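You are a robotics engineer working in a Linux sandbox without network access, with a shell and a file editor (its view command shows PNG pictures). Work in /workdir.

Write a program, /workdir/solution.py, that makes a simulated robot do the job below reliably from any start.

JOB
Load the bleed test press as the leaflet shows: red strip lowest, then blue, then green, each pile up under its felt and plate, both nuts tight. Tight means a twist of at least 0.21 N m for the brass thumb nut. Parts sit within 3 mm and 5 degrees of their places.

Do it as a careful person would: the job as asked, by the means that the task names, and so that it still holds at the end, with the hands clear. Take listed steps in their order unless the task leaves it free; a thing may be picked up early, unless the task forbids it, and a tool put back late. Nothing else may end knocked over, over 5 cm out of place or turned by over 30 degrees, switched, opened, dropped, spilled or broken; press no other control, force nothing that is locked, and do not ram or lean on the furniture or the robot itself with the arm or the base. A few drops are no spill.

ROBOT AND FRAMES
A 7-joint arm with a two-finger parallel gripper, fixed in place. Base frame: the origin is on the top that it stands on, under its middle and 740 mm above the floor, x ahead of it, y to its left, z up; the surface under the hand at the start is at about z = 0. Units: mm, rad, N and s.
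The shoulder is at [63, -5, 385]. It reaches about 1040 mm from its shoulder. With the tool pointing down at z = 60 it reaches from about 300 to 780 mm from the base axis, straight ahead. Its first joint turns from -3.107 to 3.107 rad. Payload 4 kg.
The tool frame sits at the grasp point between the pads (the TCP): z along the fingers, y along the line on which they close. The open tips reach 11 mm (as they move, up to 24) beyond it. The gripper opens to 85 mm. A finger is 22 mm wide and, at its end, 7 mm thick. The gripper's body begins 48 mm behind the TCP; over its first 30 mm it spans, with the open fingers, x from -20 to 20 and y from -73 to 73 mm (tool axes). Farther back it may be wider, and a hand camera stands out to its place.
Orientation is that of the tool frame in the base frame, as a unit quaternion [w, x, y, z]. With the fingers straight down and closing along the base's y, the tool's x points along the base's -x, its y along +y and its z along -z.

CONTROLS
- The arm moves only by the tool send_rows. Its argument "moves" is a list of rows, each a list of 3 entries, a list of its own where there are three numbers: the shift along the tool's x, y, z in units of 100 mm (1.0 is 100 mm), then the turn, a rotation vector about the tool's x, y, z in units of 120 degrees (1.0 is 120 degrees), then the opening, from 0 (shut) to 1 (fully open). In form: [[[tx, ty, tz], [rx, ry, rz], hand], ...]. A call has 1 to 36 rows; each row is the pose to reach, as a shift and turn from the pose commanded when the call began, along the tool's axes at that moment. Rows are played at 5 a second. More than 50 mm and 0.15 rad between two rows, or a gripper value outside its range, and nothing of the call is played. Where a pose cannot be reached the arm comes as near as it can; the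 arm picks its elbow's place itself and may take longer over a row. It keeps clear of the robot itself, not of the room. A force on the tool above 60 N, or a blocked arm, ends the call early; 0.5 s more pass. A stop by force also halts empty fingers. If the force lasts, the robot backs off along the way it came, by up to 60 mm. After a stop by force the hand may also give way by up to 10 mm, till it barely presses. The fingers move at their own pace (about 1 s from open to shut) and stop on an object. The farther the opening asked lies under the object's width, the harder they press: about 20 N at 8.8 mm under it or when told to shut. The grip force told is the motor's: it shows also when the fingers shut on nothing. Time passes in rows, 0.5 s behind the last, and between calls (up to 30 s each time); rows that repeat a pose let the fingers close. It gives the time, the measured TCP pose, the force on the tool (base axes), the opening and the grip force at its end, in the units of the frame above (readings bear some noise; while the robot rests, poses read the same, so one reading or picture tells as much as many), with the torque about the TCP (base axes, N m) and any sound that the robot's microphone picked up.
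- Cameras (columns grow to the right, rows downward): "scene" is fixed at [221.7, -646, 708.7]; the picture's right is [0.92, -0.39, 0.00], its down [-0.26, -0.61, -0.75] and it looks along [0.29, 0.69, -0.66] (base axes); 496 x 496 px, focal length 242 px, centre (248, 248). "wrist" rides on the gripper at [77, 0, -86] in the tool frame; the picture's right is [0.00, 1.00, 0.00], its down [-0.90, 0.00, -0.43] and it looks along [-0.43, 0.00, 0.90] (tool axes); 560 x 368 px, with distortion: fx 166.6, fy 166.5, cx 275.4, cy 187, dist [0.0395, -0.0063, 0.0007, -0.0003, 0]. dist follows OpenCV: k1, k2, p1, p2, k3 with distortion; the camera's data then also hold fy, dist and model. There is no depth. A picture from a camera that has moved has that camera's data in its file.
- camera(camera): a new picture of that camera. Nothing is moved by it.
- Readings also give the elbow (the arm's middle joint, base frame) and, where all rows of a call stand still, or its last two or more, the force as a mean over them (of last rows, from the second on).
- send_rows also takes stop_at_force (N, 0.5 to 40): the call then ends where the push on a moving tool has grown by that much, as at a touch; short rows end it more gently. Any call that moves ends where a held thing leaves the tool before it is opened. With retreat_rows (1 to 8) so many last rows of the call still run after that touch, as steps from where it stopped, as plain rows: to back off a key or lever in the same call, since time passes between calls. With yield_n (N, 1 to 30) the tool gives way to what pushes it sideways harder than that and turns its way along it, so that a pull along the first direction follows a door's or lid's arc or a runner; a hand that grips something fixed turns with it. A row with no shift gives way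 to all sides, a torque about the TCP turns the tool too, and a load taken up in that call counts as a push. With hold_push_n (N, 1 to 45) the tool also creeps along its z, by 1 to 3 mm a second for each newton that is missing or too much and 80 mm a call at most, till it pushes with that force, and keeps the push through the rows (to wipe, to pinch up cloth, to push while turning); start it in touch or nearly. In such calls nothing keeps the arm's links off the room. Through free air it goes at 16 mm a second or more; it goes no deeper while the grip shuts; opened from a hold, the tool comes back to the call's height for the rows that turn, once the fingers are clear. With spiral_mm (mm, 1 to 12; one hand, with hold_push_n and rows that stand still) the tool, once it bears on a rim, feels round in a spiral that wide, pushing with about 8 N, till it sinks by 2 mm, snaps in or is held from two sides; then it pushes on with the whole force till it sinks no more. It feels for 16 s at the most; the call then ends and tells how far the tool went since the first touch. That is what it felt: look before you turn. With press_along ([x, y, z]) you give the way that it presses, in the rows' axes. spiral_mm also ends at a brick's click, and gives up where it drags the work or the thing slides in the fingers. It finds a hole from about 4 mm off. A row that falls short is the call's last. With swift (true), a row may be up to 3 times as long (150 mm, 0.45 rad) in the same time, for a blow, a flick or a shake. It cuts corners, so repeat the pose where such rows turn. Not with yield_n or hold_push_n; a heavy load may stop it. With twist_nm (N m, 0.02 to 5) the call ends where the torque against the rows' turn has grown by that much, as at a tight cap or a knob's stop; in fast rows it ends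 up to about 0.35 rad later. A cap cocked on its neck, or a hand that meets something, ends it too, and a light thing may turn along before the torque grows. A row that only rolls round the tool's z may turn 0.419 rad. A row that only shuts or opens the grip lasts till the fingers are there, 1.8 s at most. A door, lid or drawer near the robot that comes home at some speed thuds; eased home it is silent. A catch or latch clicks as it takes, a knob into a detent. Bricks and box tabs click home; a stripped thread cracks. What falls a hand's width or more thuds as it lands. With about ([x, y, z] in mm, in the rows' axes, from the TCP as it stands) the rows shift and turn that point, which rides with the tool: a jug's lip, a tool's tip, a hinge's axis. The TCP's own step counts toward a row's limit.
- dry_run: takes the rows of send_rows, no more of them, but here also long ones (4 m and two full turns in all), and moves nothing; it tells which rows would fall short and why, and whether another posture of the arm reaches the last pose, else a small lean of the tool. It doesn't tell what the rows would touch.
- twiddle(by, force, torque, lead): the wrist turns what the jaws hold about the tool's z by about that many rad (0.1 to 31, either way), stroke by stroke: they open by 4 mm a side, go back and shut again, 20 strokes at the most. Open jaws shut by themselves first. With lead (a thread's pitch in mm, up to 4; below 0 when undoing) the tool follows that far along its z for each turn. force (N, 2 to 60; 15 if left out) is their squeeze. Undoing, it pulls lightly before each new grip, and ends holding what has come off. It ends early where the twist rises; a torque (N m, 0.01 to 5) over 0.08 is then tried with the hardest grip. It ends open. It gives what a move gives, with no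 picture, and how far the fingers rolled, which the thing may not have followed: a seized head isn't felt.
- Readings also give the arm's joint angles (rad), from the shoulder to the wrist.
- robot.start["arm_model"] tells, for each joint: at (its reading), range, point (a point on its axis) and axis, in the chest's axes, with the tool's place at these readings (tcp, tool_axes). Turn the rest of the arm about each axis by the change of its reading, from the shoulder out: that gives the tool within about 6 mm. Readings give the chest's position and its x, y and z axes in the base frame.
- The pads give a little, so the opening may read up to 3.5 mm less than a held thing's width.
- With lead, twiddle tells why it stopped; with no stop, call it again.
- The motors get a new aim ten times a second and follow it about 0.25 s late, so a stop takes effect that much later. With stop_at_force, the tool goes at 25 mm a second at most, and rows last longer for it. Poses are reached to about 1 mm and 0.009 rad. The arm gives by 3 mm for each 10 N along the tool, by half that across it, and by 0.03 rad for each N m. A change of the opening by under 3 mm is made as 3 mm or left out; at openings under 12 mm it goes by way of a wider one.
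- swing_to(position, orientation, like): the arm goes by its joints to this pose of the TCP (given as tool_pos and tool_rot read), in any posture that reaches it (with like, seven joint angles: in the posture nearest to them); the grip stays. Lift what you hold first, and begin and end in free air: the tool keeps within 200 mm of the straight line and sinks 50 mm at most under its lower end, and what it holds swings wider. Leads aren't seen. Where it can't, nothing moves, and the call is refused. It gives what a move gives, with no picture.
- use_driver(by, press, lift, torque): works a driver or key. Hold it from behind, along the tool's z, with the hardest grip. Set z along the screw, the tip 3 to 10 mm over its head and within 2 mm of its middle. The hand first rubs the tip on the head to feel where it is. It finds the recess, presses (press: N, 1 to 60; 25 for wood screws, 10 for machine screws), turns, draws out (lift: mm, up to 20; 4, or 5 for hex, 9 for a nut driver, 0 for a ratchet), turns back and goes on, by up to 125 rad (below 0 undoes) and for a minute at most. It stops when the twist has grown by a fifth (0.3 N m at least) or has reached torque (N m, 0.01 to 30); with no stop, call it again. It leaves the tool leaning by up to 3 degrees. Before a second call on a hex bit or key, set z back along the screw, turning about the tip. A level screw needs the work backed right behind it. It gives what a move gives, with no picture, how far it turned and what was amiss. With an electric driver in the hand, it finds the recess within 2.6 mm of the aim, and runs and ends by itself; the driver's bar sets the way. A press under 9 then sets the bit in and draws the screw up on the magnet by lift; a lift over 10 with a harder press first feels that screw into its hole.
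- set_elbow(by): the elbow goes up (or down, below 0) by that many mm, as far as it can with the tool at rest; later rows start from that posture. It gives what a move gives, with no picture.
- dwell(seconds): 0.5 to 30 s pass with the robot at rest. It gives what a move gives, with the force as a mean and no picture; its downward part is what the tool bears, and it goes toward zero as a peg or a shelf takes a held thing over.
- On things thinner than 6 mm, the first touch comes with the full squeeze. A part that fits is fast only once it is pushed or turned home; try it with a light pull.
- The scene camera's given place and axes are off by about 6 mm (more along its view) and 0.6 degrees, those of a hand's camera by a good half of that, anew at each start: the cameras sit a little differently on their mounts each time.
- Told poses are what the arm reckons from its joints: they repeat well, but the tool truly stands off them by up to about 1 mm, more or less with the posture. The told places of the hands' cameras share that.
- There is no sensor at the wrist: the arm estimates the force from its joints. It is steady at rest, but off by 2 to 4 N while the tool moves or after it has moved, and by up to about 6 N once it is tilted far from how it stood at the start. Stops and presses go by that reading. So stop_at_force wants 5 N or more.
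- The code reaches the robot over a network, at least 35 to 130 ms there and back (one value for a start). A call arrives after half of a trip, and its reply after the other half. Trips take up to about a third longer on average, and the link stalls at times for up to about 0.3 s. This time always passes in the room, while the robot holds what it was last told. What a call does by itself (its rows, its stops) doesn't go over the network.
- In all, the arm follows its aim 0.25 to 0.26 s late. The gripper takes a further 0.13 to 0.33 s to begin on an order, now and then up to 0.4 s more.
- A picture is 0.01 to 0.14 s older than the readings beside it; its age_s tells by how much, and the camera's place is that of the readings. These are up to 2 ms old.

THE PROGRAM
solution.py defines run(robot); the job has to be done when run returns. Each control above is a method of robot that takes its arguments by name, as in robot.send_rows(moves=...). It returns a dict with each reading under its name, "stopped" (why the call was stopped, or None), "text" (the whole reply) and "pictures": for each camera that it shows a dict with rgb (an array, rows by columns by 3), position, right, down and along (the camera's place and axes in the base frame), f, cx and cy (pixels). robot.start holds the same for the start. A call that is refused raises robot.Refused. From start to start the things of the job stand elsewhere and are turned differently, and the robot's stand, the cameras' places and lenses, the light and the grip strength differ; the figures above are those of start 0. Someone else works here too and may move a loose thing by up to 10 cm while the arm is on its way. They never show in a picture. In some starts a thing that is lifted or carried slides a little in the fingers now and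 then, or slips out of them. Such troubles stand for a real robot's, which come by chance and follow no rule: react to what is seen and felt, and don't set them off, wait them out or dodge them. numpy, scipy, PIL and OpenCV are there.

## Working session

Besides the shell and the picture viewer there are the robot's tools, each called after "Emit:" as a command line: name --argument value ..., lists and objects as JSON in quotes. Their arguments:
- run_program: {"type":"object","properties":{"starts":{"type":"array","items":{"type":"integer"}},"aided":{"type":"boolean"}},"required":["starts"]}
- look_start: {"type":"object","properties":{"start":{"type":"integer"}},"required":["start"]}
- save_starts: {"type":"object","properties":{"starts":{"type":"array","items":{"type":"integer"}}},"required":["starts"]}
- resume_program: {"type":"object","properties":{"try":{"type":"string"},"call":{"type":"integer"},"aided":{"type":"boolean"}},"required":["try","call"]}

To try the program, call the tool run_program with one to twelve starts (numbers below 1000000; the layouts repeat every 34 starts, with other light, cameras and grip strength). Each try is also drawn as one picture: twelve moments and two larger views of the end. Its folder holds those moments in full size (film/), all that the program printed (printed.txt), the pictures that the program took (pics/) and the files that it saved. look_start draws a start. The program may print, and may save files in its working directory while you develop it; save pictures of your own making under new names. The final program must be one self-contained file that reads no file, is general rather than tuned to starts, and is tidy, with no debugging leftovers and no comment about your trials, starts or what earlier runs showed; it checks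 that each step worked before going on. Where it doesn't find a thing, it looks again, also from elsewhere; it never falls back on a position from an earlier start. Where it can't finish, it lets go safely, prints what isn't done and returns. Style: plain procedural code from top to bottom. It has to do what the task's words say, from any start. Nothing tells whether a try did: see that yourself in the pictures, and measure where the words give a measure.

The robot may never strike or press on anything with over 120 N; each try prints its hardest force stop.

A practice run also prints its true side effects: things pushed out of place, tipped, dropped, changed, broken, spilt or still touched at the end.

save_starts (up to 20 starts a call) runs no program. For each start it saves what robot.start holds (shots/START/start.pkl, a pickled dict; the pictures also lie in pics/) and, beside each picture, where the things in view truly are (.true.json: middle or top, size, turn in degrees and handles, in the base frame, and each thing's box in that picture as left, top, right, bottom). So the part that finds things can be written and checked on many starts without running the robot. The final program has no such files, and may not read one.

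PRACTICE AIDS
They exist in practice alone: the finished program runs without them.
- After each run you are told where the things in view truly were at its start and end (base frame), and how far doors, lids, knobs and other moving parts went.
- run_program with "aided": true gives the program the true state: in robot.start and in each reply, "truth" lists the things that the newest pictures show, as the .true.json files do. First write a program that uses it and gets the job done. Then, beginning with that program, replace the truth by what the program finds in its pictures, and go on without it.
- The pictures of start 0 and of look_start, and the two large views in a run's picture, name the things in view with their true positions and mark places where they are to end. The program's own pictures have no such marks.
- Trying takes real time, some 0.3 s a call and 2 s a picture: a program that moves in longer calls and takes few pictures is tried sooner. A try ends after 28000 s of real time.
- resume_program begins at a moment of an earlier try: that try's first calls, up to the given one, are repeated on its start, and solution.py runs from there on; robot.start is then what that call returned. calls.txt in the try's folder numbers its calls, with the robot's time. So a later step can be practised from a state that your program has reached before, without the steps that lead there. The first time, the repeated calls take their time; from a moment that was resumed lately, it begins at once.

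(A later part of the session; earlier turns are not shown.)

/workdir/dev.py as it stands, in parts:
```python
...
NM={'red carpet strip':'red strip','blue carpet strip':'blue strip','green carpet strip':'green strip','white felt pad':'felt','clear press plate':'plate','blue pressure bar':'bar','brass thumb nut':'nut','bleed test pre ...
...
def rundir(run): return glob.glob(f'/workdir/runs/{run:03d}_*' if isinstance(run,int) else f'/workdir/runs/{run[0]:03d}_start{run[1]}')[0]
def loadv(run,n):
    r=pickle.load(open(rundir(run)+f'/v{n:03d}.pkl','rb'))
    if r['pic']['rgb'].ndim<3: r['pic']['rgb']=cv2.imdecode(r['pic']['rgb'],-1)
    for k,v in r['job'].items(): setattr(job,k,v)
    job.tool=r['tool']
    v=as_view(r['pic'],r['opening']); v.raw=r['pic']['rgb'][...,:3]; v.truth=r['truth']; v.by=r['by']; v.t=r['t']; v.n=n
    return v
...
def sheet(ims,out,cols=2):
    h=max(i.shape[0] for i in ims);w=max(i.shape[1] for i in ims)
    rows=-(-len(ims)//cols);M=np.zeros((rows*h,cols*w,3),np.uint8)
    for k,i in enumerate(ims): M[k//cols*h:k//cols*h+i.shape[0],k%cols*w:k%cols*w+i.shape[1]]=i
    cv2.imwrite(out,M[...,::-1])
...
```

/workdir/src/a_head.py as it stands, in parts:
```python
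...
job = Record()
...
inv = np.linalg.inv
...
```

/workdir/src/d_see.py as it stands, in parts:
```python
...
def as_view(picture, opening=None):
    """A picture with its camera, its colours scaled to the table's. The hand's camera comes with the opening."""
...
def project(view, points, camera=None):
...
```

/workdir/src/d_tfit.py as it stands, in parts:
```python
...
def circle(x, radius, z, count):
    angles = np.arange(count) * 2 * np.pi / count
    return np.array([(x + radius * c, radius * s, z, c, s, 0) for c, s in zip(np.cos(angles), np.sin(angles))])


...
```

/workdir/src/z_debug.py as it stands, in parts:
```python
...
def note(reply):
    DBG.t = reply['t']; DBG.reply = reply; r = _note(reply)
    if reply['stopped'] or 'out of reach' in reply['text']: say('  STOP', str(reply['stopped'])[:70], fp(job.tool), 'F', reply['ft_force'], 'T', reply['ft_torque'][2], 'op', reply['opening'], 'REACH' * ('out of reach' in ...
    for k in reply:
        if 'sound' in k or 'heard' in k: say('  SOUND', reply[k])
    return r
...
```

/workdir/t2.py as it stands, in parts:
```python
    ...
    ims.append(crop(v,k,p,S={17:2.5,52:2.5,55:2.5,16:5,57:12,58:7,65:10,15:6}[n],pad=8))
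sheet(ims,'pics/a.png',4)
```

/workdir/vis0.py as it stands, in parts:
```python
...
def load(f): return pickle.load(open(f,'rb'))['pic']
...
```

```bash
cd /workdir; cut -c1-170 runs/017_start6/printed.txt | head -60; grep -h "eye\|leaflet" runs/017*/printed.txt | cut -c1-150
```

```text
   0.0   spot green strip 0.52(622,-143)
   0.0   spot plate 0.62(205,-54)
  23.8   spot press 0.68(431,-99) 0.34(477,150)
  23.8   fit find_press press v 3 (431.6 -99.3 0.0 y0.2 t0.0) share 0.44 e 0.88 err[1.6 0.7 z0.0 y0.2] tilt 0
  42.9   fit find_press press v 7 (431.4 -101.0 0.0 y-3.1 t0.0) share 0.94 e 0.16 err[1.4 -0.9 z0.0 y-3.1] tilt 0
  42.9   eye [  5.6   0.8  -2.5  -2.5 -10.2  31. ]
  42.9   leaflet (480.0 195.6 0.0 y-10.1 t0.0) [([464.0, 199.0, 133.0], -6.0)]
  42.9   spot bar 0.89(401,24) 0.48(673,2) 0.14(339,-5) 0.12(463,52)
  42.9   spot blue strip 0.77(654,-2) 0.53(426,13) 0.20(348,35) 0.05(348,-2)
  42.9   spot felt 0.77(762,-104) 0.66(778,-26) 0.33(744,-178) 0.28(430,-446) 0.28(200,277) 0.27(494,-522)
  42.9   spot green strip 0.81(622,-152) 0.03(646,-194) 0.03(580,-180) 0.00(712,-52)
  42.9   spot nut 0.81(411,-337) 0.72(565,-357) 0.07(453,-561) 0.05(455,-487) 0.04(455,-531)
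  42.9   spot plate 0.73(209,-45) 0.70(181,-221) 0.62(195,-133) 0.06(217,-277) 0.06(163,12) 0.04(125,-265)
  42.9   spot red strip 0.80(638,-78) 0.09(448,-506) 0.08(548,-320) 0.06(142,-468)
  42.9 PLAN red strip cost 0 lean -0 side 0 at (638.6 -78.3 17.0 y168.0 t0.0)
  73.0   fit locate red strip v 8 (639.8 -65.7 17.0 y168.0 t0.0) share 1.00 e 0.26 err[-1.9 0.3 z-0.5 y-3.0] tilt 0
  73.0 PLAN red strip cost 4 lean -0 side 0 at (639.8 -65.7 17.0 y168.0 t0.0)
  75.5   fit locate red strip v 9 (639.2 -65.6 17.0 y168.1 t0.0) share 0.96 e 0.34 err[-1.3 0.4 z-0.5 y-2.9] tilt 0
  82.8 PICK red strip True op 40.8 grip 28.1
  85.3   fit measure_hold red strip v 10 (426.9 -200.3 130.3 y-3.9 t0.1) share 0.44 e 0.58 err[0.9 -0.3 z-0.2 y-1.9] tilt 0
  85.3   hold change [ 1.5  0.8  0.3  0.   0.3 -0.4] nominal err[-0.6 -1.0 z-0.5 y-1.6] tilt 0 op 40.8
  85.3   fit check_press press v 10 (427.8 -101.0 -0.2 y-3.6 t0.0) share 0.19 e 0.52 err[-2.2 -1.2 z-0.2 y-3.6] tilt 0
  91.8   fit measure_hold red strip v 11 (429.6 -101.6 32.6 y-3.5 t0.2) share 0.68 e 0.62 err[1.7 -1.4 z-0.9 y-2.5] tilt 0
  91.8   hold change [-0.7 -0.5 -0.   0.  -0.  -0.6] nominal err[2.4 -0.9 z-0.9 y-1.9] tilt 0 op 40.8
  98.4 PUT red strip True
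  98.4   fit check_press press v 12 (432.4 -101.2 0.2 y-3.0 t0.0) share 0.85 e 0.31 err[2.4 -1.1 z0.2 y-3.0] tilt 0
  98.4   fit lies_right red strip v 12 (432.5 -100.8 18.0 y-4.5 t0.0) share 0.67 e 0.42 err[2.5 -0.6 z-0.5 y-3.5] tilt 0
  98.4 PLAN felt cost 3 lean -0 side -20 at (744.6 -178.3 17.0 y168.0 t0.0)
 104.2   fit locate felt v 13 (750.7 -162.6 17.0 y168.2 t0.0) share 1.00 e 0.19 err[-2.8 0.1 z0.0 y-2.8] tilt 0
 104.2 PLAN felt cost 3 lean -4 side 0 at (778.6 -26.3 17.0 y168.0 t0.0)
 107.7   fit locate felt v 14 (775.2 -6.1 17.0 y168.2 t0.0) share 1.00 e 0.23 err[-2.0 -1.3 z0.0 y-2.8] tilt 0
 107.7 PLAN felt cost 3 lean -4 side 0 at (775.2 -6.1 17.0 y168.2 t0.0)
 110.4   fit locate felt v 15 (774.1 -6.5 17.0 y168.1 t0.0) share 1.00 e 0.22 err[-0.9 -0.7 z0.0 y-2.9] tilt 0
 118.0 PICK felt True op 40.0 grip 26.6
 122.2   fit measure_hold felt v 16 (426.9 -201.3 130.4 y-4.1 t0.2) share 0.50 e 0.76 err[0.0 -1.3 z-1.6 y-1.1] tilt 1
 122.2   hold change [ 0.1 -0.2  0.2  0.   0.1 -0.8] nominal err[-0.1 -1.2 z-1.8 y-0.2] tilt 1 op 40.0
 122.2   fit check_press press v 16 (433.5 -101.3 0.4 y-3.2 t0.0) share 0.38 e 0.44 err[3.5 -1.1 z0.4 y-3.2] tilt 0
 128.2   fit measure_hold felt v 17 (433.5 -101.7 43.3 y-3.5 t0.3) share 0.58 e 0.68 err[0.6 -1.7 z-1.7 y-1.5] tilt 1
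 128.2   hold change [ 0.2 -0.1  0.2  0.   0.2 -0.3] nominal err[0.4 -1.5 z-1.8 y-1.1] tilt 1 op 40.0
 134.4 PUT felt True
 134.4   fit check_press press v 18 (431.9 -100.4 -0.0 y-3.1 t0.0) share 1.00 e 0.10 err[1.9 -0.3 z-0.0 y-3.1] tilt 0
 134.4   fit lies_right felt v 18 (433.8 -102.0 29.0 y-3.0 t0.0) share 0.96 e 0.35 err[0.9 -2.0 z-0.0 y-2.0] tilt 0
 134.4 PLAN felt cost 10 lean -0 side 0 at (433.8 -102.0 29.0 y-3.0 t0.0)
 139.3   spot felt 0.30(434,-82)
 139.3   fit locate felt v 19 (434.9 -82.7 29.0 y-2.9 t0.0) share 0.54 e 0.69 err[1.1 17.4 z-0.0 y-1.9] tilt 0
 139.3 PLAN felt cost 11 lean -0 side 0 at (434.9 -82.7 29.0 y-2.9 t0.0)
 143.4   spot felt 0.32(433,-81)
 143.4   fit locate felt v 20 (434.0 -81.1 29.0 y-3.1 t0.0) share 0.50 e 0.73 err[-0.0 18.9 z-0.0 y-2.1] tilt 0
 148.1   STOP stopped in row 7: the force on the tool changed by as much as was aske (434.6 -81.0 54.4 y-3.1 t0.3) F [-0.1, 1.7, 1.8] T 0.02 op 55.9 
 149.7 PICK felt False op 55.9 grip 0.1
 190.7   spot bar 0.76(401,26) 0.38(677,0) 0.12(339,-5) 0.10(441,-35)
 190.7   spot blue strip 0.59(656,-2) 0.48(382,27) 0.21(460,5) 0.06(690,27)
 190.7   spot felt 0.56(750,-170) 0.54(762,-102) 0.23(408,-26) 0.22(110,-144) 0.21(704,61) 0.19(424,63)
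 190.7   spot green strip 0.64(622,-152) 0.05(656,-122) 0.05(608,-112) 0.00(108,65)
 190.7   spot nut 0.68(411,-337) 0.59(565,-353) 0.03(459,-527) 0.02(465,-487) 0.02(425,-539)
 190.7   spot plate 0.55(181,-221) 0.54(209,-45) 0.52(197,-133) 0.07(217,-277) 0.06(131,-265) 0.06(173,10)
 190.7 PLAN felt cost 4 lean -0 side -20 at (762.6 -102.3 17.0 y168.0 t0.0)
 210.6   fit locate felt v 30 (762.9 -85.7 17.0 y168.1 t0.0) share 1.00 e 0.15 err[-3.0 0.1 z0.0 y-2.9] tilt 0
 210.6 PLAN felt cost 4 lean -0 side -20 at (762.9 -85.7 17.0 y168.1 t0.0)
 213.1   fit locate felt v 31 (762.2 -84.5 17.0 y168.3 t0.0) share 1.00 e 0.19 err[-2.1 -0.9 z0.0 y-2.7] tilt 0
  68.0   eye [ -0.5   1.  -13.3  -0.1   4.2   3. ]
  68.0   leaflet (225.4 389.4 0.0 y39.6 t0.0) [([278.0, 447.0, 133.0], 44.0)]
  41.4   eye [-3.8 -0.8 -3.4 -1.7  2.   4.7]
  41.4   leaflet (418.0 557.6 0.0 y4.8 t0.0) [([347.0, 555.0, 133.0], 5.0)]
  42.9   eye [  5.6   0.8  -2.5  -2.5 -10.2  31. ]
  42.9   leaflet (480.0 195.6 0.0 y-10.1 t0.0) [([464.0, 199.0, 133.0], -6.0)]
  42.4   eye [-2.2 -1.   5.5  1.   2.7 -1.7]
  42.4   leaflet (494.7 427.5 0.0 y-2.8 t0.0) [([489.0, 425.0, 133.0], -1.0)]
```

```bash
cd /workdir; for s in 2 9 18; do echo == $s; grep -v "NUT\|torque grew\|check_press\|fit measure_hold\|spot\|PUT.*True\|PICK.*True" runs/017_start$s/printed.txt | sed 's/stopped in row/row/; s/the force on the tool changed[a-z ]*/force/; s/share/s/; s/  */ /g; s/ t0.0)/)/' | cut -c1-135 | awk '/hold change/{split($0,a,/[][]/); n=split(a[2],b," "); if (b[1]^2<2.5 && b[6]^2<1) next} {print}' | head -75; done
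```

```text
== 2
 23.2 fit find_press press v 3 (429.7 249.1 0.0 y0.1) s 0.76 e 0.50 err[-0.3 -0.9 z0.0 y0.1] tilt 0
 41.4 fit find_press press v 7 (429.9 249.3 0.0 y-0.2) s 0.89 e 0.22 err[-0.1 -0.7 z0.0 y-0.2] tilt 0
 41.4 eye [-3.8 -0.8 -3.4 -1.7 2. 4.7]
 41.4 leaflet (418.0 557.6 0.0 y4.8) [([347.0, 555.0, 133.0], 5.0)]
 41.4 PLAN red strip cost 1 lean -0 side 0 at (628.7 214.1 17.0 y156.0)
 72.6 fit locate red strip v 8 (631.0 214.7 17.0 y155.8) s 0.50 e 0.48 err[-0.1 0.3 z-0.5 y0.8] tilt 0
 97.8 fit lies_right red strip v 11 (430.2 249.2 18.0 y-0.9) s 0.77 e 0.40 err[0.2 -0.8 z-0.5 y0.1] tilt 0
 97.8 PLAN felt cost 1 lean -0 side 0 at (708.7 94.1 17.0 y156.0)
 102.8 fit locate felt v 12 (710.6 91.6 17.0 y155.2) s 1.00 e 0.14 err[-0.2 1.4 z0.0 y0.2] tilt 0
 131.2 fit lies_right felt v 15 (430.5 248.9 29.0 y0.5) s 0.62 e 0.49 err[-0.5 -1.1 z0.0 y0.5] tilt 0
 131.2 PLAN plate cost 2 lean -0 side 0 at (187.7 333.1 17.0 y176.0)
 136.2 fit locate plate v 16 (185.0 334.4 17.0 y176.8) s 0.54 e 0.49 err[0.9 0.6 z-0.5 y-0.2] tilt 0
 163.2 PLAN blue strip cost 1 lean -0 side 0 at (660.7 284.1 17.0 y156.0)
 169.1 fit locate blue strip v 19 (662.4 286.7 17.0 y155.3) s 0.38 e 0.55 err[0.8 -0.4 z-0.5 y0.3] tilt 0
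 169.1 PICK blue strip False op 56.8 grip 0.1
 192.6 PLAN blue strip cost 1 lean -0 side 0 at (660.7 286.1 17.0 y156.0)
 213.4 fit locate blue strip v 25 (663.8 286.2 17.0 y155.3) s 0.50 e 0.49 err[-0.7 -0.5 z-0.5 y0.3] tilt 0
 238.5 fit lies_right blue strip v 28 (431.0 248.9 38.0 y0.4) s 1.00 e 0.22 err[-0.0 -0.1 z0.5 y0.4] tilt 0
 238.5 PLAN felt cost 2 lean -0 side -20 at (742.7 162.1 17.0 y156.0)
 243.9 fit locate felt v 29 (743.3 162.5 17.0 y155.0) s 1.00 e 0.17 err[-0.5 0.4 z0.0 y0.0] tilt 0
 270.6 fit lies_right felt v 32 (429.8 249.0 49.0 y-0.2) s 0.92 e 0.37 err[-1.2 -1.0 z0.0 y-0.2] tilt 0
 270.6 PLAN plate cost 5 lean -0 side 40 at (181.7 245.1 17.0 y176.0)
 274.6 fit locate plate v 33 (180.9 245.0 17.0 y176.8) s 0.71 e 0.46 err[0.1 0.0 z-0.5 y-0.2] tilt 0
 301.6 PLAN green strip cost 1 lean -0 side 0 at (596.7 146.1 17.0 y156.0)
 306.1 fit locate green strip v 36 (596.6 145.1 17.0 y154.8) s 0.50 e 0.50 err[1.8 -0.4 z-0.5 y-0.2] tilt 0
 315.7 hold change [ 1.8 -0.6 0.1 -0. -0. -0.1] nominal err[-2.4 0.0 z0.6 y0.0] tilt 0 op 40.0
 325.8 fit lies_right green strip v 39 (429.7 249.7 58.0 y-0.1) s 1.00 e 0.17 err[0.7 -0.3 z0.5 y-0.1] tilt 0
 325.8 PLAN felt cost 10 lean -12 side 0 at (774.7 232.1 17.0 y156.0)
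 331.6 fit locate felt v 40 (775.8 233.5 17.0 y155.4) s 1.00 e 0.30 err[-0.1 0.5 z0.0 y0.4] tilt 0
 360.2 fit lies_right felt v 43 (430.2 249.7 69.0 y-1.2) s 0.62 e 0.48 err[-1.8 -0.3 z1.0 y-1.2] tilt 0
 360.2 PLAN plate cost 16 lean 20 side 40 at (175.7 157.1 17.0 y176.0)
 366.0 fit locate plate v 44 (175.4 154.8 17.0 y176.7) s 0.75 e 0.47 err[0.6 0.3 z-0.5 y-0.3] tilt 0
 391.4 PLAN bar cost 1 lean -0 side 0 at (421.7 385.1 0.0 y168.0)
 396.2 fit locate bar v 47 (422.7 385.8 0.0 y168.8) s 0.84 e 0.43 err[0.3 0.3 z0.0 y-0.2] tilt 0
 423.0 PLAN nut cost 0 lean -0 side 0 at (347.7 129.1 0.0 y0.0)
 427.9 fit locate nut v 50 (345.9 126.9 0.0 y0.0) s 1.00 e 0.37 err[-0.1 -0.1 z0.0 y0.0] tilt 0
 449.4 STOP row 11: force(488.2 249.9 125.7 y0.0) F [-0.4, -0.1, 1.2] T -0.11 op 27.2 
 555.3 PLAN nut cost 2 lean -0 side 0 at (301.7 237.1 0.0 y0.0)
 565.2 fit locate nut v 54 (300.7 237.1 0.0 y0.0) s 1.00 e 0.36 err[-0.3 -0.9 z0.0 y0.0] tilt 0
 586.0 STOP row 10: force(372.9 249.9 139.0 y-0.1 t0.4) F [0.9, 0.1, 0.9] T -0.31 op 27.9 
 600.0 STOP row 12: force(372.2 249.6 125.5 y0.3 t0.1) F [-3.2, 1.3, 1.4] T -0.21 op 27.9 
 758.8 STOP row 9: force(488.2 249.0 125.2 y113.3 t0.1) F [1.0, 0.2, 2.4] T -0.04 op 40.0 
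The press is loaded and both nuts are tight.
== 9
 23.2 fit find_press press v 3 (430.4 151.3 0.0 y-0.0) s 0.93 e 0.33 err[0.4 1.3 z0.0 y-0.0] tilt 0
 42.4 fit find_press press v 7 (430.7 151.5 0.0 y0.2) s 0.96 e 0.16 err[0.7 1.5 z0.0 y0.2] tilt 0
 42.4 eye [-2.2 -1. 5.5 1. 2.7 -1.7]
 42.4 leaflet (494.7 427.5 0.0 y-2.8) [([489.0, 425.0, 133.0], -1.0)]
 42.4 PLAN red strip cost 0 lean -0 side 0 at (639.4 178.3 17.0 y8.0)
 73.2 fit locate red strip v 8 (641.8 177.5 17.0 y8.3) s 0.88 e 0.35 err[1.0 1.3 z-0.5 y0.3] tilt 0
 103.8 fit lies_right red strip v 11 (430.0 151.8 18.0 y-0.0) s 0.67 e 0.47 err[1.0 1.8 z-0.5 y-0.0] tilt 0
 103.8 PLAN felt cost 4 lean -4 side -20 at (775.4 120.3 17.0 y8.0)
 109.9 fit locate felt v 12 (775.7 117.5 17.0 y8.3) s 1.00 e 0.08 err[0.9 1.4 z0.0 y0.3] tilt 0
 141.4 fit lies_right felt v 15 (431.2 151.3 29.0 y0.4) s 0.83 e 0.39 err[1.2 1.3 z-0.0 y0.4] tilt 0
 141.4 PLAN plate cost 2 lean -0 side 0 at (232.4 217.3 17.0 y172.0)
 146.1 fit locate plate v 16 (231.0 219.6 17.0 y173.0) s 0.89 e 0.30 err[-0.8 -1.7 z-0.5 y-0.0] tilt 0
 176.9 PLAN blue strip cost 0 lean -0 side 0 at (629.4 254.3 17.0 y8.0)
 182.8 fit locate blue strip v 19 (630.7 254.6 17.0 y8.4) s 0.75 e 0.39 err[0.9 1.5 z-0.5 y0.4] tilt 0
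 208.0 fit lies_right blue strip v 22 (430.1 151.5 38.0 y0.5) s 0.92 e 0.35 err[1.2 1.5 z0.5 y0.5] tilt 0
 208.0 PLAN felt cost 6 lean -4 side -20 at (763.4 196.3 17.0 y8.0)
 214.2 fit locate felt v 23 (764.6 194.7 17.0 y8.6) s 1.00 e 0.14 err[0.9 1.6 z0.0 y0.6] tilt 0
 228.7 hold change [-2.1 1.2 -0. 0. 0. 0.4] nominal err[1.2 0.1 z-1.0 y-0.5] tilt 9 op 40.0
 243.2 fit lies_right felt v 26 (431.0 148.5 49.0 y1.7) s 0.92 e 0.29 err[0.0 0.5 z-0.0 y0.7] tilt 0
 243.2 PLAN felt cost 7 lean -0 side 0 at (431.0 148.5 49.0 y1.7)
 246.5 fit locate felt v 27 (431.0 148.8 49.0 y1.8) s 0.79 e 0.49 err[0.1 0.8 z-0.0 y0.8] tilt 0
 272.4 fit lies_right felt v 30 (430.0 150.3 49.0 y-0.3) s 0.83 e 0.48 err[0.9 1.3 z-0.0 y-0.3] tilt 0
 272.4 PLAN plate cost 12 lean 12 side 0 at (220.4 129.3 17.0 y172.0)
 277.8 fit locate plate v 31 (219.6 130.5 17.0 y172.9) s 0.79 e 0.34 err[-0.4 -1.6 z-0.5 y-0.1] tilt 0
 291.9 hold change [-1.7 0.9 -0.1 0. -0.1 -0. ] nominal err[1.4 0.6 z0.4 y0.1] tilt 0 op 55.9
 303.6 STOP row 11: force(436.0 150.7 94.5 y0.2 t12.2) F [0.0, 0.0, 2.4] T 0.23 op 55.9 
 318.2 PLAN green strip cost 0 lean -0 side 0 at (651.4 102.3 17.0 y8.0)
 322.3 fit locate green strip v 35 (652.7 100.1 17.0 y8.8) s 0.75 e 0.36 err[1.0 2.0 z-0.5 y0.8] tilt 0
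 347.9 fit lies_right green strip v 38 (431.4 151.6 58.0 y0.5) s 1.00 e 0.34 err[1.4 1.6 z0.5 y0.5] tilt 0
 347.9 PLAN felt cost 5 lean -8 side 0 at (749.4 270.3 17.0 y4.0)
 354.0 fit locate felt v 39 (753.4 272.0 17.0 y8.5) s 1.00 e 0.12 err[0.7 1.9 z0.0 y0.5] tilt 0
 381.7 fit lies_right felt v 42 (430.1 152.0 69.0 y-0.2) s 0.96 e 0.30 err[0.1 1.0 z1.0 y-0.2] tilt 0
 381.7 PLAN plate cost 16 lean 20 side 0 at (210.4 41.3 17.0 y172.0)
 387.5 fit locate plate v 43 (208.6 41.1 17.0 y172.9) s 0.89 e 0.29 err[-1.5 -1.3 z-0.5 y-0.1] tilt 0
 407.8 STOP row 9: force(439.1 151.0 98.5 y0.3 t20.1) F [1.6, -2.2, 1.1] T 0.34 op 55.9 
 421.9 STOP row 9: force(438.3 151.1 100.0 y0.1 t20.1) F [2.2, -2.2, 0.1] T 0.25 op 55.9 
 435.8 STOP row 9: force(438.4 151.4 100.3 y-0.1 t20.2) F [1.7, -2.9, 4.3] T 0.18 op 55.9 
 449.7 STOP row 9: force(438.5 151.1 100.0 y0.3 t20.1) F [1.2, -4.3, 1.1] T 0.17 op 55.9 
 461.4 STOP row 10: force(437.4 151.3 123.0 y0.1 t19.9) F [1.5, -2.2, -0.2] T 0.11 op 55.9 
 463.8 PUT plate False
 471.4 STOP row 10: force(216.0 40.2 42.0 y-7.1 t20.0) F [2.2, 0.4, 1.4] T 0.38 op 55.9 
 499.5 PLAN plate cost 16 lean 20 side 0 at (210.4 43.3 17.0 y172.0)
 514.5 fit locate plate v 54 (208.7 42.6 17.0 y172.9) s 0.93 e 0.25 err[-1.5 -1.8 z-0.5 y-0.1] tilt 0
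 526.6 hold change [-2.9 1.2 0. 0. -0. -0.1] nominal err[1.3 -0.1 z0.5 y0.1] tilt 0 op 55.9
 534.8 STOP row 8: force(440.6 149.7 129.0 y0.5 t19.9) F [0.6, 0.0, 1.6] T 0.27 op 55.9 
 537.2 hold change [ 2.3 -0.3 0.1 -0. 0.2 0.3] nominal err[-1.7 1.1 z0.5 y0.4] tilt 0 op 55.9
 548.6 PLAN bar cost 0 lean -0 side 0 at (406.4 265.3 0.0 y4.0)
 552.9 fit locate bar v 58 (406.1 265.9 0.0 y2.1) s 0.81 e 0.38 err[1.1 1.8 z0.0 y0.1] tilt 0
 577.4 PLAN nut cost 0 lean -0 side 0 at (440.4 29.3 0.0 y0.0)
 581.3 fit locate nut v 61 (440.5 27.5 0.0 y0.0) s 0.80 e 0.29 err[0.5 1.5 z0.0 y0.0] tilt 0
 604.4 STOP row 11: force(489.2 150.6 126.7 y0.2 t0.1) F [1.7, 0.7, 2.3] T 0.22 op 27.2 
 718.3 PLAN nut cost 0 lean -0 side 0 at (610.4 -88.7 0.0 y0.0)
 723.3 fit locate nut v 65 (611.3 -92.4 0.0 y0.0) s 0.85 e 0.29 err[1.3 0.6 z0.0 y0.0] tilt 0
 734.9 PICK nut False op 44.4 grip 0.0
 759.1 PLAN nut cost 0 lean -0 side 0 at (556.4 -118.7 0.0 y0.0)
 770.0 fit locate nut v 71 (562.1 -130.2 0.0 y0.0) s 0.85 e 0.23 err[1.1 0.8 z0.0 y0.0] tilt 0
 770.0 PLAN nut cost 0 lean -0 side 0 at (562.1 -130.2 0.0 y0.0)
 772.6 fit locate nut v 72 (562.1 -130.2 0.0 y0.0) s 0.95 e 0.24 err[1.1 0.8 z0.0 y0.0] tilt 0
 796.8 STOP row 10: force(373.2 150.0 126.2 y0.7 t0.5) F [1.7, -0.4, 3.2] T 0.15 op 28.1 
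1039.3 STOP row 10: force(374.0 152.0 125.8 y109.0 t0.1) F [-0.5, -0.7, 1.9] T 0.26 op 40.5 
The press is loaded and both nuts are tight.
== 18
 23.9 fit find_press press v 3 (449.5 160.6 0.0 y44.7) s 0.38 e 0.92 err[1.5 -4.9 z0.0 y-0.3] tilt 0
 23.9 fit find_press press v 3 (368.7 -73.9 0.0 y38.3) s 0.24 e 1.11 err[-206.6 -138.7 z0.0 y-6.7] tilt 0
 49.5 fit find_press press v 8 (446.8 163.6 0.0 y44.6) s 0.42 e 0.89 err[1.6 -0.8 z0.0 y-0.4] tilt 0
 68.0 fit find_press press v 12 (447.1 163.7 0.0 y44.6) s 0.94 e 0.17 err[2.0 -0.9 z0.0 y-0.4] tilt 0
 68.0 eye [ -0.5 1. -13.3 -0.1 4.2 3. ]
 68.0 leaflet (225.4 389.4 0.0 y39.6) [([278.0, 447.0, 133.0], 44.0)]
 68.0 PLAN red strip cost 0 lean -0 side 0 at (575.8 322.6 17.0 y24.0)
 96.4 fit locate red strip v 13 (575.8 324.6 17.0 y26.4) s 0.94 e 0.28 err[1.0 0.2 z-0.5 y-0.6] tilt 0
 109.6 hold change [ 2.1 -0.1 0. -0. -0. -0.3] nominal err[1.2 -0.4 z3.7 y-0.5] tilt 0 op 40.0
 119.9 STOP row 4: force(445.0 161.7 46.6 y44.9) F [-1.1, 1.5, 0.8] T 0.02 op 40.0 
 122.8 fit lies_right red strip v 16 (446.4 162.5 18.0 y44.5) s 0.92 e 0.26 err[1.4 -0.7 z-0.5 y-0.5] tilt 0
 122.8 PLAN felt cost 7 lean -4 side -20 at (723.8 310.6 17.0 y28.0)
 129.0 fit locate felt v 17 (722.2 311.1 17.0 y26.2) s 1.00 e 0.11 err[1.5 0.5 z0.0 y-0.8] tilt 0
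 156.5 fit lies_right felt v 20 (448.1 163.6 29.0 y44.5) s 0.83 e 0.38 err[1.2 -1.8 z-0.0 y-0.5] tilt 0
 156.5 PLAN plate cost 1 lean -0 side 0 at (382.8 -86.4 17.0 y36.0)
 160.9 fit locate plate v 21 (384.2 -87.6 17.0 y37.9) s 0.86 e 0.33 err[1.2 -0.4 z-0.5 y-0.1] tilt 0
 184.5 STOP row 10: force(447.3 163.8 96.2 y44.6 t0.3) F [-3.2, 1.1, -1.6] T 0.23 op 56.0 
 204.6 PLAN blue strip cost 0 lean -0 side 0 at (543.8 392.6 17.0 y28.0)
 211.2 fit locate blue strip v 25 (540.8 394.7 17.0 y26.8) s 0.69 e 0.38 err[1.1 0.2 z-0.5 y-0.2] tilt 0
 234.4 fit lies_right blue strip v 28 (448.5 163.5 38.0 y44.3) s 0.54 e 0.48 err[1.4 -0.6 z0.5 y-0.7] tilt 0
 234.4 PLAN felt cost 7 lean -4 side -20 at (687.8 378.6 17.0 y28.0)
 240.2 fit locate felt v 29 (687.1 380.8 17.0 y26.1) s 1.00 e 0.12 err[2.2 -0.2 z0.0 y-0.9] tilt 0
 262.5 fit lies_right felt v 32 (448.0 163.8 49.0 y44.0) s 0.77 e 0.44 err[1.2 -0.1 z-0.0 y-1.0] tilt 0
 262.5 PLAN plate cost 4 lean -0 side 0 at (328.8 -14.4 17.0 y36.0)
 266.3 fit locate plate v 33 (328.8 -16.7 17.0 y37.7) s 0.89 e 0.24 err[2.2 -0.1 z-0.5 y-0.3] tilt 0
 290.9 PLAN green strip cost 0 lean -0 side 0 at (611.8 254.6 17.0 y28.0)
 296.2 fit locate green strip v 36 (611.0 255.3 17.0 y26.7) s 0.75 e 0.37 err[1.5 0.7 z-0.5 y-0.3] tilt 0
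 322.6 fit lies_right green strip v 39 (447.1 163.0 58.0 y44.4) s 0.83 e 0.40 err[2.2 -0.7 z0.5 y-0.6] tilt 0
 322.6 PLAN felt cost 5 lean -8 side 0 at (653.8 448.6 17.0 y28.0)
 328.7 fit locate felt v 40 (651.5 450.5 17.0 y26.5) s 1.00 e 0.13 err[1.5 -0.2 z0.0 y-0.5] tilt 0
 352.9 fit lies_right felt v 43 (447.0 164.0 69.0 y44.6) s 0.81 e 0.35 err[1.4 0.0 z1.0 y-0.4] tilt 0
 352.9 PLAN plate cost 9 lean 8 side 0 at (272.8 55.6 17.0 y36.0)
 356.9 fit locate plate v 44 (273.3 53.8 17.0 y37.8) s 0.97 e 0.31 err[1.6 -0.2 z-0.5 y-0.2] tilt 0
 364.9 STOP row 7: the held thing left the tool; the commanded pose is (275.2 54.9 147.6 y37.8 t8.0) F [-1.4, 1.8, -1.0] T -0.14 op 46.
 364.9 PICK plate False op 46.0 grip 0.0
 389.9 PLAN plate cost 9 lean 8 side 0 at (276.8 51.6 17.0 y36.0)
 405.2 fit locate plate v 50 (278.1 49.0 17.0 y36.8) s 0.89 e 0.30 err[2.3 -0.4 z-0.5 y-0.2] tilt 0
 416.1 STOP the held thing left the tool; the commanded pose is now the measured o (342.9 61.1 155.3 y39.1 t8.1) F [-1.7, 0.8, -0.8] T 
 416.1 SOUND thud
 416.1 TRAVEL False (519.0 94.2 147.5 y44.5 t8.0) want [0.3 0.8 0. 1.6 0.1 0.9 0.5] got [ 0.3 0.5 -0. 2.2 0.1 0.5 0.3]
 416.1 PUT plate False
 455.0 PLAN plate cost 13 lean -4 side 0 at (314.8 75.6 17.0 y36.0)
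 473.9 fit locate plate v 60 (318.4 76.3 17.0 y36.8) s 0.53 e 0.65 err[4.1 -0.2 z1.5 y-0.2] tilt 13
 500.1 STOP row 1: the held thing left the tool; the commanded pose is (446.8 163.3 145.3 y44.3 t4.4) F [-1.7, 0.3, -1.9] T 0.2 op 46.4
 511.0 PUT plate False
 549.7 PLAN plate NONE
 549.7 PICK plate False op 85.2 grip 0.0
 603.2 PLAN plate NONE
 603.2 PICK plate False op 85.2 grip 0.1
 656.3 PLAN plate NONE
 656.3 PICK plate False op 85.2 grip 0.0
Not done: plate, bar, tightening the nuts. Reason: a plate could not be put in.
```

```bash
cd /workdir; cat > sv.py <<'EOF'
# sv.py run start n n n : sheet of views
from dev import *
run=(int(sys.argv[1]),int(sys.argv[2]))
ims=[]
for n in map(int,sys.argv[3:]):
    v=loadv(run,n); im=np.ascontiguousarray(v.raw); cv2.putText(im,f'{n} {v.t} {v.by[0]}',(2,12),0,0.45,(255,255,0),1); ims.append(im)
sheet(ims,'pics/a.png',3 if len(ims)>4 else 2)
EOF
python3 sv.py 17 18 14 44 50 60 61 62; cat > tr.py <<'EOF'
# tr.py run start kind : truth changes
from dev import *
run=(int(sys.argv[1]),int(sys.argv[2])); last=[]
for n in range(len(glob.glob(rundir(run)+'/v*.pkl'))):
    v=loadv(run,n)
    for t in v.truth:
        k=NM.get(t['name'],t['name'])
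        if len(sys.argv)>3 and sys.argv[3] not in k: continue
        key=(k,np.array(t['centre']),t['tilt'],t['yaw'])
        if not any(l[0]==k and np.abs(l[1]-key[1]).max()<1.5 and abs(l[2]-key[2])<2 and (k=='nut' or abs(l[3]-key[3])<2) for l in last):
            if n>7: print(n,v.t,v.by[0][:10],k,t['centre'],'yaw',t['yaw'],'tilt',t['tilt'])
            last.append(key)
EOF
python3 tr.py 17 18 plate; grep -n "hold change" runs/017_start{18,9,2,6}/printed.txt | sed 's/.*start//; s/printed.txt//' | awk '{s=$0; sub(/.*nominal err\[/,"",s); split(s,a,/[ \]]/); z=substr(a[3],2)+0; t=a[7]+0; if (z*z>3||t>2) print}'
```

```text
22 173.1 put_in plate [516.0, 92.0, 129.0] yaw 45.0 tilt 1
24 204.6 lies_right plate [446.0, 163.0, 35.0] yaw 44.0 tilt 0
34 276.1 put_in plate [516.0, 91.0, 133.0] yaw 44.0 tilt 1
35 290.9 lies_right plate [446.0, 163.0, 55.0] yaw 45.0 tilt 0
45 374.6 look_round plate [276.0, 48.0, 20.0] yaw 37.0 tilt 0
51 424.1 look_round plate [315.0, 74.0, 18.0] yaw 37.0 tilt 13
61 497.8 put_in plate [519.0, 95.0, 131.0] yaw -136.0 tilt 13
62 518.8 look_round plate [501.0, 122.0, 12.0] yaw -135.0 tilt 161
18/:24: 109.6   hold change [ 2.1 -0.1  0.  -0.  -0.  -0.3] nominal err[1.2 -0.4 z3.7 y-0.5] tilt 0 op 40.0
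18/:27: 115.9   hold change [ 0.  0.  0.  0. -0. -0.] nominal err[2.7 -0.7 z3.7 y-0.4] tilt 0 op 40.0
18/:47: 173.1   hold change [ 0. -0.  0.  0.  0.  0.] nominal err[1.3 -0.5 z4.1 y-0.3] tilt 1 op 56.0
18/:51: 187.2   hold change [ 0. -0.  0.  0.  0.  0.] nominal err[1.3 0.3 z3.7 y-0.3] tilt 1 op 56.0
18/:128: 497.8   hold change [ 0. -0.  0. -0.  0. -0.] nominal err[-3.5 -0.6 z1.9 y0.5] tilt 13 op 56.0
9/:30: 126.2   hold change [-1.   0.8 -0.1  0.  -0.1  0. ] nominal err[1.1 -0.2 z-0.4 y0.5] tilt 3 op 40.0
9/:33: 132.2   hold change [ 0.2  0.3 -0.1  0.  -0.   0.1] nominal err[-0.2 1.4 z-0.5 y-0.1] tilt 3 op 40.0
9/:60: 228.7   hold change [-2.1  1.2 -0.   0.   0.   0.4] nominal err[1.2 0.1 z-1.0 y-0.5] tilt 9 op 40.0
9/:63: 234.1   hold change [-0.  -0.1  0.1  0.  -0.  -0.5] nominal err[-0.4 1.1 z-0.9 y0.4] tilt 9 op 40.0
9/:116: 398.8   hold change [ 0. -0.  0. -0. -0. -0.] nominal err[1.5 0.9 z7.5 y0.0] tilt 4 op 55.9
9/:120: 410.6   hold change [ 0. -0.  0. -0. -0. -0.] nominal err[1.4 0.8 z6.8 y0.2] tilt 2 op 55.9
9/:124: 424.8   hold change [ 0. -0.  0. -0. -0. -0.] nominal err[1.3 0.6 z6.3 y0.1] tilt 0 op 55.9
9/:128: 438.6   hold change [ 0. -0.  0. -0. -0. -0.] nominal err[0.2 -0.1 z6.1 y-0.3] tilt 1 op 55.9
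9/:132: 452.6   hold change [ 0. -0.  0. -0. -0. -0.] nominal err[1.1 -0.0 z6.7 y0.2] tilt 0 op 55.9
2/:151: 588.4   hold change [-0.1  0.  -0.1 -0.  -0.1 -0. ] nominal err[-1.3 -0.5 z-1.9 y0.0] tilt 0 op 27.9
6/:36: 122.2   hold change [ 0.1 -0.2  0.2  0.   0.1 -0.8] nominal err[-0.1 -1.2 z-1.8 y-0.2] tilt 1 op 40.0
6/:39: 128.2   hold change [ 0.2 -0.1  0.2  0.   0.2 -0.3] nominal err[0.4 -1.5 z-1.8 y-1.1] tilt 1 op 40.0
```

View /workdir/pics/a.png

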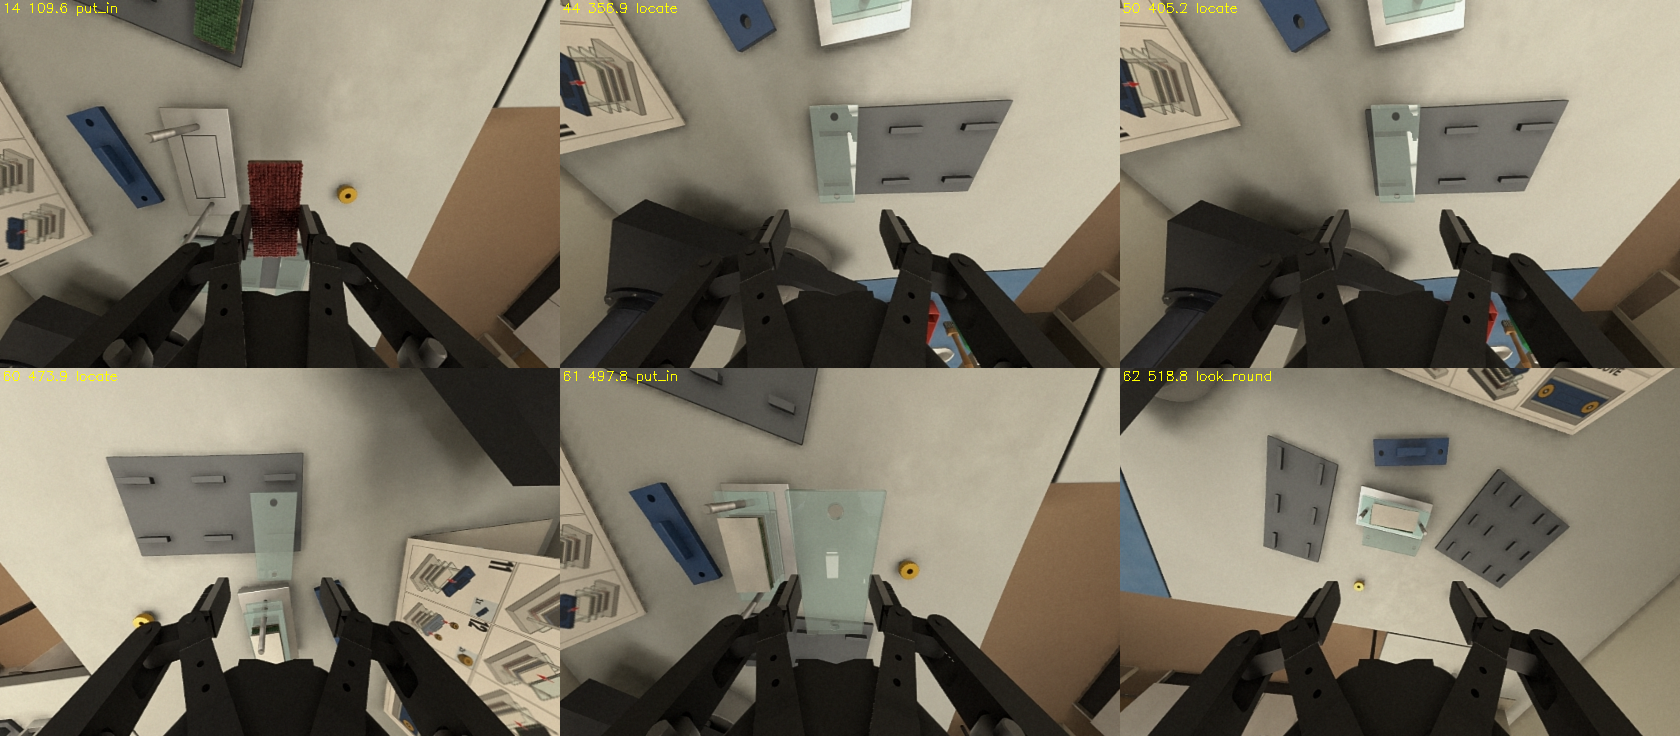

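```bash
cd /workdir; cat > t5.py <<'EOF'
from dev import *
ims=[]
for s in range(34):
    st=pickle.load(open(f'shots/{s}/start.pkl','rb')); note(st); v=as_view(st['pictures']['wrist'],85)
    c=inv(job.tool)@v.pose
    if s%3==0: print(s,c[:3,3],np.degrees(Rotation.from_matrix(c[:3,:3]).as_euler('zyx')),v.focal,v.centre,np.array(v.dist)[:2],st['opening'],v.rgb.shape)
    if s in(0,1,6,18): ims.append(cv2.resize(np.clip((st['pictures']['wrist']['rgb'][190:,150:410,:3]/255.)**0.6*255,0,255).astype(np.uint8),None,fx=3,fy=3,interpolation=cv2.INTER_CUBIC))
sheet(ims,'pics/a.png',2)
EOF
python3 t5.py
```

```text
0 [ 77.    -0.95 -85.8 ] [ 89.95 -25.41  -0.15] [166.6 166.5] [275.4 187. ] [ 0.04 -0.01] 85.0 (368, 560, 3)
3 [ 76.7   -1.18 -86.  ] [ 90.03 -25.45   0.1 ] [166.6 166.5] [275.4 187. ] [ 0.04 -0.01] 85.1 (368, 560, 3)
6 [ 75.53   0.23 -85.75] [ 89.91 -25.44  -0.12] [166.6 166.5] [275.4 187. ] [ 0.04 -0.01] 85.2 (368, 560, 3)
9 [ 76.1   1.4 -85.7] [ 89.98 -25.52  -0.04] [166.6 166.5] [275.4 187. ] [ 0.04 -0.01] 85.2 (368, 560, 3)
12 [ 77.4   1.1 -85.8] [ 89.97 -25.54   0.02] [166.6 166.5] [275.4 187. ] [ 0.04 -0.01] 85.2 (368, 560, 3)
15 [ 75.93   0.3  -85.85] [ 90.09 -25.42   0.03] [166.6 166.5] [275.4 187. ] [ 0.04 -0.01] 85.0 (368, 560, 3)
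18 [ 74.    0.2 -82.4] [ 90.   -25.47  -0.16] [166.6 166.5] [275.4 187. ] [ 0.04 -0.01] 85.2 (368, 560, 3)
21 [ 75.9   1.2 -85.7] [ 90.   -25.38   0.09] [166.6 166.5] [275.4 187. ] [ 0.04 -0.01] 85.3 (368, 560, 3)
24 [ 78.1   -0.31 -85.4 ] [ 89.91 -25.59  -0.05] [166.6 166.5] [275.4 187. ] [ 0.04 -0.01] 85.2 (368, 560, 3)
27 [ 76.2   -0.75 -85.7 ] [ 89.94 -25.42   0.04] [166.6 166.5] [275.4 187. ] [ 0.04 -0.01] 85.2 (368, 560, 3)
30 [ 76.    -1.02 -85.8 ] [ 90.11 -25.42   0.1 ] [166.6 166.5] [275.4 187. ] [ 0.04 -0.01] 85.1 (368, 560, 3)
33 [ 75.6   0.4 -85.6] [ 90.08 -25.46   0.07] [166.6 166.5] [275.4 187. ] [ 0.04 -0.01] 85.2 (368, 560, 3)
```

View /workdir/pics/a.png

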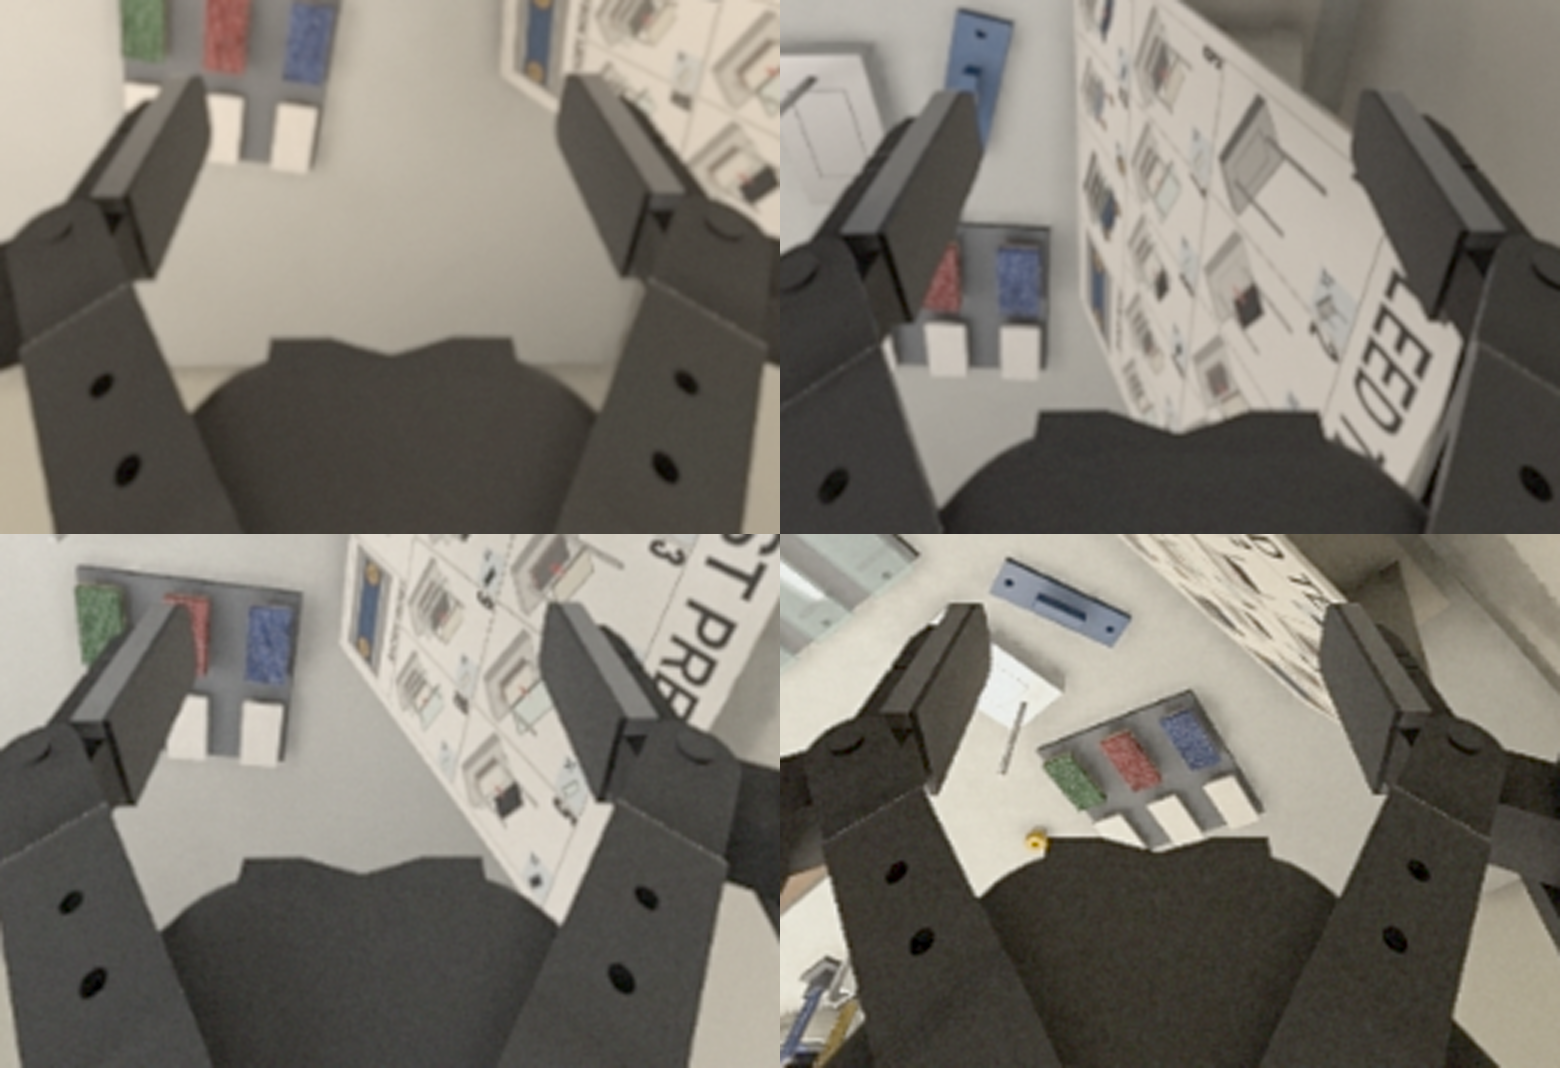

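```bash
cd /workdir; cat > t5.py <<'EOF'
from dev import *
ims=[]
for run,first in (((15,0),0),((17,2),0),((17,9),0),((17,18),5)):
    vs=[loadv(run,n) for n in range(first,first+8)]; tools=[]
    for n in range(first,first+12,3):
        v=loadv(run,n); print(run,n,(inv(job.tool)@v.pose)[:3,3],v.opening,end=' | ')
    print()
    v=loadv(run,first+9); mount=inv(job.tool)@v.pose
    f=vs[0]; f.pose=mount; raw=np.sort([x.raw for x in vs],0)[-2]
    S=6; x0,y0=165,200
    im=cv2.resize(np.clip((raw[y0:y0+115,x0:x0+225]/255.)**0.6*255,0,255).astype(np.uint8),None,fx=S,fy=S,interpolation=cv2.INTER_CUBIC)
    P=[]
    for s in(-1,1):
        for t in np.linspace(0,1,12):
            P+=[(11,s*(42.5+7*t),10.9),(11-22*t,s*42.5,10.9),(-11,s*42.5,10.9-37*t),(11,s*49.5,10.9-37*t),(11,s*42.5,10.9-37*t)]
    for p in project(f,np.array(P)): cv2.circle(im,tuple(((p-[x0,y0]+0.5)*S).astype(int)),1,(255,255,0),-1)
    ims.append(im)
sheet(ims[1:3],'pics/a.png',1)
EOF
python3 t5.py
```

```text
(15, 0) 0 [ 76.54  -1.08 -85.9 ] 85.0 | (15, 0) 3 [ 77.88   0.13 -85.74] 85.0 | (15, 0) 6 [ 75.72  -0.03 -85.81] 85.0 | (15, 0) 9 [ 76.68   1.09 -86.35] 40.2 | 
(17, 2) 0 [ 77.91  -0.77 -85.68] 85.2 | (17, 2) 3 [ 77.37   0.88 -85.71] 85.2 | (17, 2) 6 [ 76.07  -0.64 -86.  ] 85.2 | (17, 2) 9 [ 76.01   0.5  -85.5 ] 40.0 | 
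(17, 9) 0 [ 77.57   1.58 -85.55] 85.2 | (17, 9) 3 [ 75.48   0.05 -85.31] 85.2 | (17, 9) 6 [ 78.21   0.18 -85.77] 85.2 | (17, 9) 9 [ 77.37  -1.18 -85.41] 40.0 | 
(17, 18) 5 [ 74.21  -1.4  -82.22] 85.2 | (17, 18) 8 [ 74.53   1.15 -82.41] 85.2 | (17, 18) 11 [ 76.73  -0.69 -82.48] 85.2 | (17, 18) 14 [ 76.93   0.69 -82.14] 40.0 | 
```

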